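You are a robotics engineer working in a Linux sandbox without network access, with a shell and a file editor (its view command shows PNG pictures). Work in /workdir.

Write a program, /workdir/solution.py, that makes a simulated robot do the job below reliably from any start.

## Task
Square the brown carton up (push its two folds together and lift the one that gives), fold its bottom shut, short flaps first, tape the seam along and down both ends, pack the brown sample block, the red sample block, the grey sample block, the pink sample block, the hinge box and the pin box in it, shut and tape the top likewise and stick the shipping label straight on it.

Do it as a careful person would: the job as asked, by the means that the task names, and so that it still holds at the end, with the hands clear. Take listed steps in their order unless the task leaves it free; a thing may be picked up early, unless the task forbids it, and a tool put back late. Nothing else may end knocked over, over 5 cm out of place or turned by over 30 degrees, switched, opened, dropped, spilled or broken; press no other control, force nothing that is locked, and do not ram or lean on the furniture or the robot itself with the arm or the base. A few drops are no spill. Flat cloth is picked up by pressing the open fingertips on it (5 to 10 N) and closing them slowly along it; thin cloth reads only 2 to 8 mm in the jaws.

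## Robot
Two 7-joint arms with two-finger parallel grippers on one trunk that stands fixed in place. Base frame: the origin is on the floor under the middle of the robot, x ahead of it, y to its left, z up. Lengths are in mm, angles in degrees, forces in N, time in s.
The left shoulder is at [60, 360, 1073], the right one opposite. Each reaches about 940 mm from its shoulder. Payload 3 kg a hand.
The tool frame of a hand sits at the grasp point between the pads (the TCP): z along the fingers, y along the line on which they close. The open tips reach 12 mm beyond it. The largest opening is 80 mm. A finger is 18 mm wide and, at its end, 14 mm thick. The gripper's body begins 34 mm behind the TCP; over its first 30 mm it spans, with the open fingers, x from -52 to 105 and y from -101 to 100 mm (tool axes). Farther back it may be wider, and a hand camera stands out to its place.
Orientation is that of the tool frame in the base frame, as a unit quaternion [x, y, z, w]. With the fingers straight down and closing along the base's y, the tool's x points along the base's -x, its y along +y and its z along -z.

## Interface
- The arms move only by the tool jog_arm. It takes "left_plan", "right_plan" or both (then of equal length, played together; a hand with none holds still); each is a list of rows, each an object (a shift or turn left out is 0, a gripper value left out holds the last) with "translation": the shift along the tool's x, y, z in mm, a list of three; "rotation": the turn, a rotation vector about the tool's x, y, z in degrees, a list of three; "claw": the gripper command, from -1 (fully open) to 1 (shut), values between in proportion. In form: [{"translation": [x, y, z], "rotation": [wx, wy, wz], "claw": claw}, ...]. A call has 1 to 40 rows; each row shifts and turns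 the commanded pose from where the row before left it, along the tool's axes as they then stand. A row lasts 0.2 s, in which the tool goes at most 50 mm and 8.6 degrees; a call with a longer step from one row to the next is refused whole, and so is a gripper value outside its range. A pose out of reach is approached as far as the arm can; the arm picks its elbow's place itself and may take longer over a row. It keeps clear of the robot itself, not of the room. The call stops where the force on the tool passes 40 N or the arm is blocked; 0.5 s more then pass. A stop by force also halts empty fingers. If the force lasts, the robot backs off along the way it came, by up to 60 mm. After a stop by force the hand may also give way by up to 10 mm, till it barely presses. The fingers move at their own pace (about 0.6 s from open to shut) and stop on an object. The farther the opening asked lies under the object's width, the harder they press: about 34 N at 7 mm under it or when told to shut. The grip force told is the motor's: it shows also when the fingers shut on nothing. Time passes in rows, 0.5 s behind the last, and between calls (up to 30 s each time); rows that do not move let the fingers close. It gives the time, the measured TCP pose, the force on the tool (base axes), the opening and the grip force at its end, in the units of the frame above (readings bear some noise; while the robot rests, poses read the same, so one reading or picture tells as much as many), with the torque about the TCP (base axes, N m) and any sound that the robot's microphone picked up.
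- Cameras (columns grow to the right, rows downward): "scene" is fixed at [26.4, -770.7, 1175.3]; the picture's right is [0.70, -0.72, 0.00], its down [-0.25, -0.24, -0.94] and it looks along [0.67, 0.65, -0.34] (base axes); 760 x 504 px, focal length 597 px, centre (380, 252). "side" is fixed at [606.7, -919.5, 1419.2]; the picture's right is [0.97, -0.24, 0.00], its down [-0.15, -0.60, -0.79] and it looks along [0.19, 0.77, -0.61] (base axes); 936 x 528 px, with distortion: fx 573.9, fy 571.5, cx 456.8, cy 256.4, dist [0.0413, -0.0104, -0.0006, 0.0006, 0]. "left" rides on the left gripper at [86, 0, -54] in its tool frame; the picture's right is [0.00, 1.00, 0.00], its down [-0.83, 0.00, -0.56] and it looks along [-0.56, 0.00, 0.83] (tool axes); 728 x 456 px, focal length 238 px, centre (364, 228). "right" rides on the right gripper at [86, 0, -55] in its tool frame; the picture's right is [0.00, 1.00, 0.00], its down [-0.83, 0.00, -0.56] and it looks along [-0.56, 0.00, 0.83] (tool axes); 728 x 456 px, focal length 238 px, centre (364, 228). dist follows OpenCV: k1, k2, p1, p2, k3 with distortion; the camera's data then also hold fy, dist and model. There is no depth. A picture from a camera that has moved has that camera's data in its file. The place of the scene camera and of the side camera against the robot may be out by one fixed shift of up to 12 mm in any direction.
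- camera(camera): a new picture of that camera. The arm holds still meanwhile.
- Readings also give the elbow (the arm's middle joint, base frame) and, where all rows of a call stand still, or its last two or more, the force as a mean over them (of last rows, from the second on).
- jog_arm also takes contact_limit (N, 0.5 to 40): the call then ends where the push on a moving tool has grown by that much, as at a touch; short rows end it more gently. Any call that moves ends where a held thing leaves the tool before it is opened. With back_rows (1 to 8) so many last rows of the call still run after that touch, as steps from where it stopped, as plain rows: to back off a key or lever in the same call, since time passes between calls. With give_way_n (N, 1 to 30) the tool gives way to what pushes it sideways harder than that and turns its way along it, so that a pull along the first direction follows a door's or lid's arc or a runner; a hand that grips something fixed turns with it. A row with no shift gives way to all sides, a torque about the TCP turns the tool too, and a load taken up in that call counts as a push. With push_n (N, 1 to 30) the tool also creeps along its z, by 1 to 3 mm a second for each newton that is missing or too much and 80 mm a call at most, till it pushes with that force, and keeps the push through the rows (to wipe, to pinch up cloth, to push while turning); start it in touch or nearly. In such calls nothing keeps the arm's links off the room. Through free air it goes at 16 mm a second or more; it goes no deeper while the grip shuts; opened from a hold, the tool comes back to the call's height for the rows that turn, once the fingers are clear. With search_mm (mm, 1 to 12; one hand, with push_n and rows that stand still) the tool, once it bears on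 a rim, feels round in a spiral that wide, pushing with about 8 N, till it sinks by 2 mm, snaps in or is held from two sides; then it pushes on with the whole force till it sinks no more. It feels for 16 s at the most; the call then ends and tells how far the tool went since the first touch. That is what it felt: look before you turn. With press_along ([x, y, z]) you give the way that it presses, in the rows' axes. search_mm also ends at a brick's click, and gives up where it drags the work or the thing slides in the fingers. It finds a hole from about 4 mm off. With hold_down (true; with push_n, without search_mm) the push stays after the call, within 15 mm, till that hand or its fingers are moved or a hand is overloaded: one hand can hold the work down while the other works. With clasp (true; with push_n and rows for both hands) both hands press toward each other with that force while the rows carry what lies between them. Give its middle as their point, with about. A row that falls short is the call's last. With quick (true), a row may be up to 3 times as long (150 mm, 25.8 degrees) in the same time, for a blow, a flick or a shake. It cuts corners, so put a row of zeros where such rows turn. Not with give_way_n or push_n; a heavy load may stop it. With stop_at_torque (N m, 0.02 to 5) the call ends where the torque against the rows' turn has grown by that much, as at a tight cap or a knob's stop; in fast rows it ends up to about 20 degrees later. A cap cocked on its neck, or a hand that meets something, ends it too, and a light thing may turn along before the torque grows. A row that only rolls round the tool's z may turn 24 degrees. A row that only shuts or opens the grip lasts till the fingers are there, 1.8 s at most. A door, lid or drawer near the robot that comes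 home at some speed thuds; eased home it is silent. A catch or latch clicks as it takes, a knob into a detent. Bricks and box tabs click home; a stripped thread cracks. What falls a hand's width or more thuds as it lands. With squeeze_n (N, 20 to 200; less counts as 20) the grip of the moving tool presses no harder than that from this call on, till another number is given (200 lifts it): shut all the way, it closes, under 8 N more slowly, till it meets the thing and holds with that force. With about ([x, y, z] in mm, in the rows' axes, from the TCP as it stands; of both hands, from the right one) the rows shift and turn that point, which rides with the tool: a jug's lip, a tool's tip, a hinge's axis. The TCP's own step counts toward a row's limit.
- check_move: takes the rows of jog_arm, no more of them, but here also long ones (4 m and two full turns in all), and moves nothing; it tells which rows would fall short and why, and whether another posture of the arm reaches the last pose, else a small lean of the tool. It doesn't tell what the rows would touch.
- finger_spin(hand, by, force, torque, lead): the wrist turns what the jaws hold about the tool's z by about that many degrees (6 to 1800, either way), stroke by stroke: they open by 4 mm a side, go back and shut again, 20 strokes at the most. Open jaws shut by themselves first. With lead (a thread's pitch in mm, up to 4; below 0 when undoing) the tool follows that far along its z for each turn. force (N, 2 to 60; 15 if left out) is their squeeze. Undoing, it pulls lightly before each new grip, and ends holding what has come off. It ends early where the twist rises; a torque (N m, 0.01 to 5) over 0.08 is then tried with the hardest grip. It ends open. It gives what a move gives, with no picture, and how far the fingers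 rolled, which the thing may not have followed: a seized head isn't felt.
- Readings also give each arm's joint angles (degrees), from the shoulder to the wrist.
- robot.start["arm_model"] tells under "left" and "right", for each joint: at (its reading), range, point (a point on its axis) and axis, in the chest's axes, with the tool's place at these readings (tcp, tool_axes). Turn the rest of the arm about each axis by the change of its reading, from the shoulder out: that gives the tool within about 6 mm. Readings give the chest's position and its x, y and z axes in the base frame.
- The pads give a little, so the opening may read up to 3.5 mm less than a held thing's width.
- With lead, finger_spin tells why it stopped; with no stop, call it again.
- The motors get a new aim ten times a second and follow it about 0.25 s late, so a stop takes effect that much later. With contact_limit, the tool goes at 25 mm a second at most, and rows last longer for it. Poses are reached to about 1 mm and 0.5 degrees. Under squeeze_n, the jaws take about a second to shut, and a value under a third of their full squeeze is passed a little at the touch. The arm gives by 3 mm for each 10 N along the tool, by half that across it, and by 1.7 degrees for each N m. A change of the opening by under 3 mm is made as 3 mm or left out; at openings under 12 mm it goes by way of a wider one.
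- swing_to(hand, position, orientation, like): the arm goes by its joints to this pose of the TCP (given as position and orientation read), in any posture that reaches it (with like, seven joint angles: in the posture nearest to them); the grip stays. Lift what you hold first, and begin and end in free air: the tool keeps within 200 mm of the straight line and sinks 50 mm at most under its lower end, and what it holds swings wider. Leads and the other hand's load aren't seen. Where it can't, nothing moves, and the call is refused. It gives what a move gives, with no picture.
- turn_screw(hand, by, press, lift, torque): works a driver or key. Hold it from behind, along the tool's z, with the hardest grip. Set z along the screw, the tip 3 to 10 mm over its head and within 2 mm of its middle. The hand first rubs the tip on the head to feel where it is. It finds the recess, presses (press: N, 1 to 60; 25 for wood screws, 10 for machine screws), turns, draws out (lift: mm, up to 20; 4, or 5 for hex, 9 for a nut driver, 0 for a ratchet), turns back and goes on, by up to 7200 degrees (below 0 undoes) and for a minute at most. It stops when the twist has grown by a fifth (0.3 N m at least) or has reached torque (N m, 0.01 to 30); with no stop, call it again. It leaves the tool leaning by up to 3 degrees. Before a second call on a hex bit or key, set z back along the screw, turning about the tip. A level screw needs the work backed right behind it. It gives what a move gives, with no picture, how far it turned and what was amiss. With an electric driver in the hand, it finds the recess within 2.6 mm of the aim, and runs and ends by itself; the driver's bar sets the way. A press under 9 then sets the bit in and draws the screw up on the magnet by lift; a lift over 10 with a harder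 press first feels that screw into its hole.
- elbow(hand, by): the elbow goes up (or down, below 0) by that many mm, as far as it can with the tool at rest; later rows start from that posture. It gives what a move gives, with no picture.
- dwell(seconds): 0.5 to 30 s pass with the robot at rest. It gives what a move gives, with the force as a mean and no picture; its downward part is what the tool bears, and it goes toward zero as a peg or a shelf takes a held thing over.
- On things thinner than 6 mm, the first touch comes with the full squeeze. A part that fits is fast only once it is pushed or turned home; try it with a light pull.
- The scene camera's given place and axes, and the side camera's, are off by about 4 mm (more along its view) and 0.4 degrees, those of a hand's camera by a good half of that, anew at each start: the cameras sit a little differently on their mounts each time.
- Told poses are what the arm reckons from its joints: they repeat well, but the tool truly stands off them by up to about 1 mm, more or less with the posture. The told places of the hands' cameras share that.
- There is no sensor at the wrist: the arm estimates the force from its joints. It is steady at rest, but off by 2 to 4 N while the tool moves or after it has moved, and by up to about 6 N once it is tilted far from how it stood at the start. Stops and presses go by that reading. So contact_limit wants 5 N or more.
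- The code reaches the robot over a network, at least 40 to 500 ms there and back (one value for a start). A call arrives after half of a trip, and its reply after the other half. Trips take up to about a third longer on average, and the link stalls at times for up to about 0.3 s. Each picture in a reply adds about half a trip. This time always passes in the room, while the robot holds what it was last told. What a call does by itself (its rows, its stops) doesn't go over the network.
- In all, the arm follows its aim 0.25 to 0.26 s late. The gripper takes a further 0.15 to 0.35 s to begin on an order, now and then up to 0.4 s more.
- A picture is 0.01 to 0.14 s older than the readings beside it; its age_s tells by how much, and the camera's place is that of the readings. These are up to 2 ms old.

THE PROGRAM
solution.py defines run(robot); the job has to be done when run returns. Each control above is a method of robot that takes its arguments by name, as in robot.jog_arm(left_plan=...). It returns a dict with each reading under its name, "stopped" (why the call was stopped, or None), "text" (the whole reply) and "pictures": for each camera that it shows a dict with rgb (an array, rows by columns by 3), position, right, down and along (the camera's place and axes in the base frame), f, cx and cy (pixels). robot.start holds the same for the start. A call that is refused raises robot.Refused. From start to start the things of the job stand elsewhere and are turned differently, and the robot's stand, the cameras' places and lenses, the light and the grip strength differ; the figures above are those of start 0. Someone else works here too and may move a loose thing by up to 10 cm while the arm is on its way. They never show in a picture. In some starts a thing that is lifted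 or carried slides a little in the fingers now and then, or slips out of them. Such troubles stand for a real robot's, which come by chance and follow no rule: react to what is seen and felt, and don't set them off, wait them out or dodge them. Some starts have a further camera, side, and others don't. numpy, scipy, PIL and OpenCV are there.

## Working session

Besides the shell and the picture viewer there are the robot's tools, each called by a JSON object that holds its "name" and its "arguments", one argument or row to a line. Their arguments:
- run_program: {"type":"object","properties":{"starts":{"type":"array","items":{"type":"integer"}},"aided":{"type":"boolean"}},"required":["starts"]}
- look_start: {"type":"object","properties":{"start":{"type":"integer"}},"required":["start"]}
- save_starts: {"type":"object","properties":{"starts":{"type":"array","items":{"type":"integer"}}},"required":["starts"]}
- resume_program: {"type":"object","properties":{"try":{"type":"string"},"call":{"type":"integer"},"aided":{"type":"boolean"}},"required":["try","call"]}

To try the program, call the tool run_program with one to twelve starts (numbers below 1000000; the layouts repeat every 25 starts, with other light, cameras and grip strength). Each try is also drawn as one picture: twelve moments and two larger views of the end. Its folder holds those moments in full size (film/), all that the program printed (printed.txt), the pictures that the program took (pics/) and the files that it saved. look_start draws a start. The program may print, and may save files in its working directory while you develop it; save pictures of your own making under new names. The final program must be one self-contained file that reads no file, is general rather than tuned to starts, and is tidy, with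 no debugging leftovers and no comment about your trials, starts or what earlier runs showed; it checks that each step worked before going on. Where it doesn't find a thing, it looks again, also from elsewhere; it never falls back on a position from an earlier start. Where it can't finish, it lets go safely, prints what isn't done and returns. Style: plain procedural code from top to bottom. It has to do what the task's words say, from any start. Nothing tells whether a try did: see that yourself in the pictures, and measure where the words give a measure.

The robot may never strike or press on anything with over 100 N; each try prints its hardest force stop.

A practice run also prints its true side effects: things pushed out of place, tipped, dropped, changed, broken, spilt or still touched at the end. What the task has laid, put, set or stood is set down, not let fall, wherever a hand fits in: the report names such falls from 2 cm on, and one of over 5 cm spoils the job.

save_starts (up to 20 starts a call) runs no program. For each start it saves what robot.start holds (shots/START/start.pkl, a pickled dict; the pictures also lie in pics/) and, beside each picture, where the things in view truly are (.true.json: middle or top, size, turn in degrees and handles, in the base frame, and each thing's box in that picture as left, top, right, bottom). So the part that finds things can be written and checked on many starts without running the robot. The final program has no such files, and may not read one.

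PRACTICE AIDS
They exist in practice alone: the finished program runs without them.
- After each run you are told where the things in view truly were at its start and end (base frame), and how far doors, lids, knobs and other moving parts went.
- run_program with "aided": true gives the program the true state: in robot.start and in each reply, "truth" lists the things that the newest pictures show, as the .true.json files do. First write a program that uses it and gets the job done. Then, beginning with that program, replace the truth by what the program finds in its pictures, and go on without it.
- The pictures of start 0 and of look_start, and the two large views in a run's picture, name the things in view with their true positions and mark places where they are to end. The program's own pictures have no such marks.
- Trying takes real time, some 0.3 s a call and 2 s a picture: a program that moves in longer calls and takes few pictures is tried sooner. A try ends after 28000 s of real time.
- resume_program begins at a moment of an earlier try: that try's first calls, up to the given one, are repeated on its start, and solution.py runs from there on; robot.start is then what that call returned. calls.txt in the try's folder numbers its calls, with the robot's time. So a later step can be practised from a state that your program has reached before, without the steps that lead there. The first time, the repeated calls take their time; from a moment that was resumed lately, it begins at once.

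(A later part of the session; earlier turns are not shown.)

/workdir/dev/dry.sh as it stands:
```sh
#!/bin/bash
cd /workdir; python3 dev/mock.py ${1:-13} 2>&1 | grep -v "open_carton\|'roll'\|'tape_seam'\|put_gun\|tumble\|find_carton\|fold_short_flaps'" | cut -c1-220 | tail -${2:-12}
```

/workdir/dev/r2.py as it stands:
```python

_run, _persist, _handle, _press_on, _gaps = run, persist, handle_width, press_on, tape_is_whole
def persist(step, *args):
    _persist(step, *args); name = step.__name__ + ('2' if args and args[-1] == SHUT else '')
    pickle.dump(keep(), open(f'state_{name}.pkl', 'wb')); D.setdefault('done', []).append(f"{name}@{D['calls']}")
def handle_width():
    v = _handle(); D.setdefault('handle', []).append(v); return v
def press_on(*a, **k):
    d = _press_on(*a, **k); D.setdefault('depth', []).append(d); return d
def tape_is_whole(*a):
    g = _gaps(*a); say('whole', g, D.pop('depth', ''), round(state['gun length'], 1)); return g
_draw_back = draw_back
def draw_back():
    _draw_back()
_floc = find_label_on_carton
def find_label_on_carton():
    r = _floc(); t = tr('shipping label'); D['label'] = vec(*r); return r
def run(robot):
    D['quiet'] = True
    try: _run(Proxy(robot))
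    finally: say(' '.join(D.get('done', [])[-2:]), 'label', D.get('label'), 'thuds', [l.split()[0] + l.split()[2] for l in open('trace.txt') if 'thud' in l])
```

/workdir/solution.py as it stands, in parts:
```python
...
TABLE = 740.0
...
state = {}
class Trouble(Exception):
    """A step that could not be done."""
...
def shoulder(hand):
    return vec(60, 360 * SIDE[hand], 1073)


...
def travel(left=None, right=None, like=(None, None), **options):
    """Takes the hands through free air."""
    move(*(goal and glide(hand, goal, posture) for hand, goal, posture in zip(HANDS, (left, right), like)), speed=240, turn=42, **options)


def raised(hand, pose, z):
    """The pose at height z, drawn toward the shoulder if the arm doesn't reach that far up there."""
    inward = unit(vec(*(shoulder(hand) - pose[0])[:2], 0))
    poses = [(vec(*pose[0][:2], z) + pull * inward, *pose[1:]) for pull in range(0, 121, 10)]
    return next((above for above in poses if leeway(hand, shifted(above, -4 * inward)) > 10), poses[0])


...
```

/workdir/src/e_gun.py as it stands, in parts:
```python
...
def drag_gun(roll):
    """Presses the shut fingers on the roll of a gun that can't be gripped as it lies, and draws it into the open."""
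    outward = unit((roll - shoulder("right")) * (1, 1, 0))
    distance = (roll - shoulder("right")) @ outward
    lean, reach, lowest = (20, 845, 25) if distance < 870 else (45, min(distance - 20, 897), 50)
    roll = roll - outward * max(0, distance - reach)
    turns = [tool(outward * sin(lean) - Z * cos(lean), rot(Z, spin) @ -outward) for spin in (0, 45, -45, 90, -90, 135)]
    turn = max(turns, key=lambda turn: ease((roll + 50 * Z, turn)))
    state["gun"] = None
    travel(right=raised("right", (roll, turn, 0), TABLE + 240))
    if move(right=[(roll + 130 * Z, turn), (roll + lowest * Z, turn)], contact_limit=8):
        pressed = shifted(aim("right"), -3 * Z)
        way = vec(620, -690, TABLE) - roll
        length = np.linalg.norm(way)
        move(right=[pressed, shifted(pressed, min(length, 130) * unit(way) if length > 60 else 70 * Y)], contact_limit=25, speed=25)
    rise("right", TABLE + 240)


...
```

```bash
cd /workdir && cat src/a_base.py src/b_arm.py
```

```text
"""Erects a flat carton, tapes its bottom, packs it, tapes its top and labels it.

Lengths are in mm, angles in degrees. A pose is a pair (position, rotation matrix) in the base frame.
"""
import re

import cv2
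import numpy as np
from scipy.spatial.transform import Rotation

X, Y, Z = np.eye(3)
DOWN = np.diag([-1.0, 1.0, -1.0])
HANDS = ("left", "right")
SIDE = {"left": 1, "right": -1}

TABLE = 740.0
TABLE_FRONT = 535.0

state = {}


class Trouble(Exception):
    """A step that could not be done."""


# ---------------------------------------------------------------- geometry

def vec(*values):
    return np.array(values, float)


def unit(v):
    return np.asarray(v, float) / np.linalg.norm(v)


def sin(angle):
    return np.sin(np.radians(angle))


def cos(angle):
    return np.cos(np.radians(angle))


def wrap(angle, period=360):
    return (angle + period / 2) % period - period / 2


def rot(axis, angle):
    return Rotation.from_rotvec(unit(axis) * np.radians(angle)).as_matrix()


def tool(z, x):
    """The rotation of a hand whose fingers point along z and whose camera stands out toward x."""
    z = unit(z)
    x = unit(x - z * np.dot(x, z))
    return np.column_stack([x, np.cross(z, x), z])


def cuboid(low, high):
    return np.array([[x, y, z] for x in (low[0], high[0]) for y in (low[1], high[1]) for z in (low[2], high[2])], float)


def lattice(low, high, step=13):
    grid = np.meshgrid(*(np.linspace(a, b, int(np.ceil(abs(b - a) / step)) + 1) for a, b in zip(low, high)))
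    return np.stack(grid, -1).reshape(-1, 3)


def disc(centre, radius):
    angles = np.arange(0, 360, 12)
    return np.asarray(centre, float) + radius * np.column_stack([cos(angles), sin(angles), 0 * angles])


def placed(parts, x, y, yaw, z=TABLE):
    turn = rot(Z, yaw)
    return [part @ turn.T + vec(x, y, z) for part in parts]


# ---------------------------------------------------------------- the arms

LINKS = ((0, 333, 0), (0, 0, -90), (0, 316, 90), (82.5, 0, 90), (-82.5, 384, -90), (0, 0, 90), (88, 0, 90))
LOWEST = vec(-164, -99, -164, -174, -164, 1, -164)
HIGHEST = vec(164, 99, 164, -6, 164, 213, 164)
REST = {"left": (vec(560, 150, 1100), DOWN), "right": (vec(540, -600, 1100), DOWN)}


def shoulder(hand):
    return vec(60, 360 * SIDE[hand], 1073)


def link_angles(hand, readings):
    s = -SIDE[hand]
    return vec(s, 1, s, -1, s, -1, s) * readings + vec(0, 0, 0, 0, 0, 180, 45 * s)


def tool_pose(hand, angles):
    position, turn = shoulder(hand) - 333 * Z, np.eye(3)
    for (offset, length, twist), angle in zip(LINKS, angles):
        position = position + offset * turn[:, 0]
        turn = turn @ rot(X, twist) @ rot(Z, angle)
        position = position + length * turn[:, 2]
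    return position + 207 * turn[:, 2], turn @ rot(Z, 180 + 45 * SIDE[hand])


def postures(hand, pose):
    """All sets of link angles that reach the pose, for every second degree of the last joint."""
    def back(turn, angles):
        return turn @ Rotation.from_rotvec(-np.nan_to_num(angles)[:, None] * Z).as_matrix()

    position, turn = pose[:2]
    quarter = rot(X, 90)
    q7 = np.radians(np.arange(-164, 165, 2))
    link6 = back(turn @ rot(Z, -180 - 45 * SIDE[hand]), q7) @ quarter.T
    span = shoulder(hand) - (position - 207 * turn[:, 2] - 88 * link6[:, :, 0])
    span6 = np.einsum("nji,nj->ni", link6, span)
    upper, lower = np.hypot(316, 82.5), np.hypot(384, 82.5)
    found = []
    with np.errstate(invalid="ignore"):
        q4 = np.arccos((upper ** 2 + lower ** 2 - (span ** 2).sum(1)) / (2 * upper * lower))
        q4 += np.arctan2(316, 82.5) + np.arctan2(384, 82.5) - 2 * np.pi
        across = 82.5 - 82.5 * np.cos(q4) - 316 * np.sin(q4)
        bend = np.arccos((82.5 * np.sin(q4) - 316 * np.cos(q4) - 384) / np.hypot(span6[:, 0], span6[:, 1]))
        for wrist in (1, -1):
            q6 = (np.arctan2(span6[:, 0], span6[:, 1]) + wrist * bend) % (2 * np.pi)
            link5 = back(link6, q6) @ quarter.T
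            span5 = np.einsum("nji,nj->ni", link5, span)
            q5 = np.arctan2(-span5[:, 1] / across, span5[:, 0] / across)
            link3 = back(back(link5, q5) @ quarter, q4) @ quarter.T
            for k in (1, -1):
                q1 = np.arctan2(k * link3[:, 1, 2], k * link3[:, 0, 2])
                q2 = k * np.arccos(np.clip(link3[:, 2, 2], -1, 1))
                q3 = np.arctan2(k * link3[:, 2, 1], -k * link3[:, 2, 0])
                found.append(np.degrees(np.column_stack([q1, q2, q3, q4, q5, q6, q7])))
        found = np.vstack(found)
        return found[((found > LOWEST) & (found < HIGHEST)).all(1)]


def joint_room(angles):
    return np.minimum(angles - LOWEST, HIGHEST - angles)


def leeway(hand, pose):
    """How far the joints can keep off their limits in that pose; 0 if it is out of reach."""
    return joint_room(postures(hand, pose)).min(1).max(initial=0)


def reachable(hand, pose):
    """Whether the arm gets there elbow up, with room left in all its joints."""
    found = postures(hand, pose)
    return bool(((joint_room(found).min(1) > 14) & (np.abs(found[:, 2]) < 50) & (np.abs(found[:, 4]) < 90)).any())


def note(reply):
    state["now"].update(reply)
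    state["heard"] += " ".join(re.findall(r"heard: (.*)", reply["text"])) + " "
    return reply


def measured(hand):
    now = state["now"]
    return np.array(now[hand + "_position"], float), Rotation.from_quat(now[hand + "_orientation"]).as_matrix()


def opening(hand):
    return state["now"][hand + "_opening"]


def aim(hand):
    """The pose that the hand was last told to take."""
    return state[hand, "aim"]


def shifted(pose, shift, *width):
    return (pose[0] + shift, pose[1], *width)


def rows_to(start, goal, steps):
    spin = Rotation.from_matrix(start[1].T @ goal[1]).as_rotvec() / steps
    rows = []
    for k in range(steps):
        turn = start[1] @ Rotation.from_rotvec(spin * k).as_matrix()
        rows.append({"translation": (turn.T @ (goal[0] - start[0]) / steps).tolist(), "rotation": np.degrees(spin).tolist()})
        if len(goal) > 2:
            rows[-1]["claw"] = float(np.clip(1 - goal[2] / 40, -1, 1))
    return rows


def move(left=None, right=None, speed=200, turn=40, until_lost=False, **options):
    """Leads the hands in step through waypoints (position, rotation[, opening]).

    Gives True if a touch under contact_limit ended the move or, with until_lost, the loss of what it held. Other stops are a Trouble.
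    A stop also takes the press off a hand that holds something down, so that hand is then told its pose again.
    """
    paths = {hand: path if isinstance(path, list) else [path] for hand, path in zip(HANDS, (left, right)) if path}
    count = max(len(path) for path in paths.values())
    paths = {hand: path + path[-1:] * (count - len(path)) for hand, path in paths.items()}
    first = 0
    for _ in range(8):
        rows, waypoint_of_row = {hand: [] for hand in paths}, []
        for i in range(first, count):
            legs = {hand: (path[i - 1] if i > first else aim(hand), path[i]) for hand, path in paths.items()}
            seconds = max(max(np.linalg.norm(b[0] - a[0]) / speed, np.degrees(Rotation.from_matrix(a[1].T @ b[1]).magnitude()) / turn)
                          for a, b in legs.values())
            steps = max(1, int(np.ceil(seconds / 0.2 - 1e-6)))
            waypoint_of_row += [i] * steps
            for hand, (a, b) in legs.items():
                rows[hand] += rows_to(a, b, steps)
        for done in range(0, len(waypoint_of_row), 40):
            reply = note(state["robot"].jog_arm(**{hand + "_plan": rows[hand][done:done + 40] for hand in rows}, **options))
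            stop = reply["stopped"] or "".join(re.findall(r".*out of reach.*", reply["text"]))
            if stop:
                break
        else:
            state.update({(hand, "aim"): path[-1][:2] for hand, path in paths.items()})
            return False
        eased = {hand: aim(hand) for hand in HANDS if hand not in paths and np.linalg.norm(aim(hand)[0] - measured(hand)[0]) > 2}
        state.update({(hand, "aim"): measured(hand) for hand in (HANDS if reply["stopped"] else paths)})
        touched = "as much as was asked" in stop or ("contact_limit" in options and "passed its limit" in stop and "back" not in stop)
        lost = until_lost and all(opening(hand) < 10 for hand in paths)
        if not touched and not lost and "held thing left" not in stop:
            raise Trouble(stop)
        if eased:
            move(**eased, speed=30)
        if touched or lost:
            return True
        first = waypoint_of_row[min(done + int(re.search(r"row (\d+)", stop).group(1)), len(waypoint_of_row)) - 1]
    raise Trouble("the move was stopped again and again")


def move_both(steps, **options):
    """Like move, for a list of steps that each hold a waypoint for either hand."""
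    return move(*([step[hand] for step in steps] for hand in HANDS), **options)


def settle(*hands):
    """Takes the pose of a hand that rests in free air for the one that it was told, which clears errors that add up."""
    note(state["robot"].dwell(seconds=0.5))
    state.update({(hand, "aim"): measured(hand) for hand in hands})


def grip(hand, width, **options):
    move(**{hand: shifted(aim(hand), 0, width)}, **options)


def hand_points(position, turn, width):
    """Points all over a hand in that pose."""
    boxes = [((-32, -101, -104), (32, 101, -34)), ((-52, -22, -94), (-32, 22, -34)), ((67, -18, -73), (105, 18, -35)),
             ((-46, -46, -260), (46, 46, -104))]
    for s in (1, -1):
        boxes += [((-9, s * width / 2, -12), (9, s * (width / 2 + 14), 12)), ((-10, s * (width / 2 + 3), -34), (10, s * (width / 2 + 26), -12))]
    return np.vstack([lattice(*box) for box in boxes]) @ turn.T + position


def depth_in_carton(pose):
    """How far a hand in that pose would have to be raised to keep well clear of the opened carton."""
    if not state["shape"]:
        return 0
    corners, points = (points @ rot(Z, state["carton"][2]) for points in (np.vstack(carton_as_seen()), hand_points(*pose, 80)))
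    low, high = corners.min(0) - 20, corners.max(0) + 20
    return (high[2] - points[((points > low) & (points < high)).all(1), 2]).max(initial=0)


def glide(hand, goal, like=None):
    """Waypoints to goal along which all joints turn evenly, to the posture nearest to the present one or to like.

    Where that way would sag or graze the carton, it is raised.
    """
    start = link_angles(hand, state["now"][hand + "_joint angles"])
    found = postures(hand, goal)
    if not len(found):
        raise Trouble(f"the {hand} arm can't reach {np.round(goal[0])}")
    wanted = start if like is None else like
    cost = ((found - wanted) ** 2).sum(1) + 6 * (np.maximum(0, 30 - joint_room(found)) ** 2).sum(1)
    if like is None:
        cost += 3 * (found[:, [2, 4]] ** 2).sum(1) + 1e6 * (joint_room(found).min(1) < 12)
    change = found[cost.argmin()] - start
    steps = int(max(np.abs(change).max() / 7, np.linalg.norm(goal[0] - aim(hand)[0]) / 36)) + 1
    floor = min(goal[0][2], aim(hand)[0][2])
    way = [tool_pose(hand, start + change * k / steps) for k in range(1, steps)]
    way = [(np.maximum(position, (-np.inf, -np.inf, floor)), turn) for position, turn in way]
    depths, ks = vec(*map(depth_in_carton, way)), np.arange(1, steps)
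    lifts = [min((depths - 15 * np.abs(ks - k)).max(), 35 * k, 35 * (steps - k)) for k in ks]
    return [shifted(pose, lift * Z, *goal[2:]) for pose, lift in zip(way, lifts)] + [goal]


def travel(left=None, right=None, like=(None, None), **options):
    """Takes the hands through free air."""
    move(*(goal and glide(hand, goal, posture) for hand, goal, posture in zip(HANDS, (left, right), like)), speed=240, turn=42, **options)


def raised(hand, pose, z):
    """The pose at height z, drawn toward the shoulder if the arm doesn't reach that far up there."""
    inward = unit(vec(*(shoulder(hand) - pose[0])[:2], 0))
    poses = [(vec(*pose[0][:2], z) + pull * inward, *pose[1:]) for pull in range(0, 121, 10)]
    return next((above for above in poses if leeway(hand, shifted(above, -4 * inward)) > 10), poses[0])


def rise(hand, z, **options):
    start = aim(hand)
    if start[0][2] < z:
        move(**{hand: [raised(hand, start, height) for height in (min(start[0][2] + 110, z), z)]}, **options)


def facing(hand, eye, target):
    """A pose that puts a hand's camera at eye, or as near to it as the arm can, looking at target."""
    for shift in sorted(lattice((-60, -60, 0), (60, 60, 90), 30), key=np.linalg.norm):
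        along = unit(target - eye - shift)
        right = unit(np.cross(Z, along))
        turn = np.column_stack([right, np.cross(along, right), along]) @ np.array([unit(MOUNT[key]) for key in AXES])
        pose = eye + shift - turn @ MOUNT["position"], turn
        if leeway(hand, pose) > 20:
            return pose
    raise Trouble(f"the {hand} hand's camera can't be brought to {np.round(eye)}")


def arm_shape(hand):
    """The fingers, the gripper, the wrist and the forearm, generously."""
    position, turn = measured(hand)
    half = opening(hand) / 2
    parts = [cuboid((-13, s * (half - 4), -36), (13, s * (half + 22), 16)) for s in (1, -1)]
    parts += [cuboid((-36, -105, -108), (36, 105, -30)), cuboid((-56, -26, -100), (109, 26, -30)), cuboid((-60, -60, -290), (60, 60, -100))]
    ball = cuboid((-80, -80, -80), (80, 80, 80))
    return [part @ turn.T + position for part in parts] + [np.vstack([ball + position - 230 * turn[:, 2], ball + state["now"][hand + "_elbow"]])]


def look(hand):
    """A picture from a hand's camera, with the other arm masked out."""
    pic = prepare(note(state["robot"].camera(camera=hand))["pictures"][hand], hand, opening(hand))
    ahead = [part for part in arm_shape(HANDS[hand == "left"]) if ((part - pic["position"]) @ pic["along"]).min() > 10]
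    pic["free"] *= silhouette(pic, ahead) == 0
    return pic
```

```bash
cd /workdir && python - <<'EOF'
p='src/e_gun.py'
s=open(p).read()
old='''    distance = (roll - shoulder("right")) @ outward
    lean, reach'''
new='''    distance, state["gun"] = (roll - shoulder("right")) @ outward, None
    if distance > 975:
        raise Trouble("the tape gun is out of reach")
    lean, reach'''
assert old in s
s=s.replace(old,new)
old='''    state["gun"] = None
    travel(right=raised("right", (roll, turn, 0), TABLE + 240))'''
new='''    travel(right=raised("right", (roll, turn, 0), TABLE + 240))'''
assert old in s
s=s.replace(old,new)
open(p,'w').write(s)
EOF
bash dev/mk.sh dbg.py r2.py && bash dev/dry.sh 13 3 2>&1 | tail -15; bash dev/mk.sh && cp solution.py tmp/final_v3.py && python -m pyflakes solution.py 2>&1 | head; wc -l solution.py; tail -5 solution.py
```

```text
built 2027
   WARN ('bring_item', 1175) left limit [  -9.   37.   -9. -115.   12.  151. -162.] at [625. 165. 770.]
[404 794s] whole False [0, 0, 0, 0, 0] 175.0
The carton is packed, taped and labelled.
built 1938
python3.13: No module named pyflakes
1938 solution.py
            persist(*step)
        except (Trouble, robot.Refused) as trouble:
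            print(f"Stopped, because {trouble}. Not done: {', '.join(what for what, *_ in STEPS[k:])}.")
            return
    print("The carton is packed, taped and labelled.")
```

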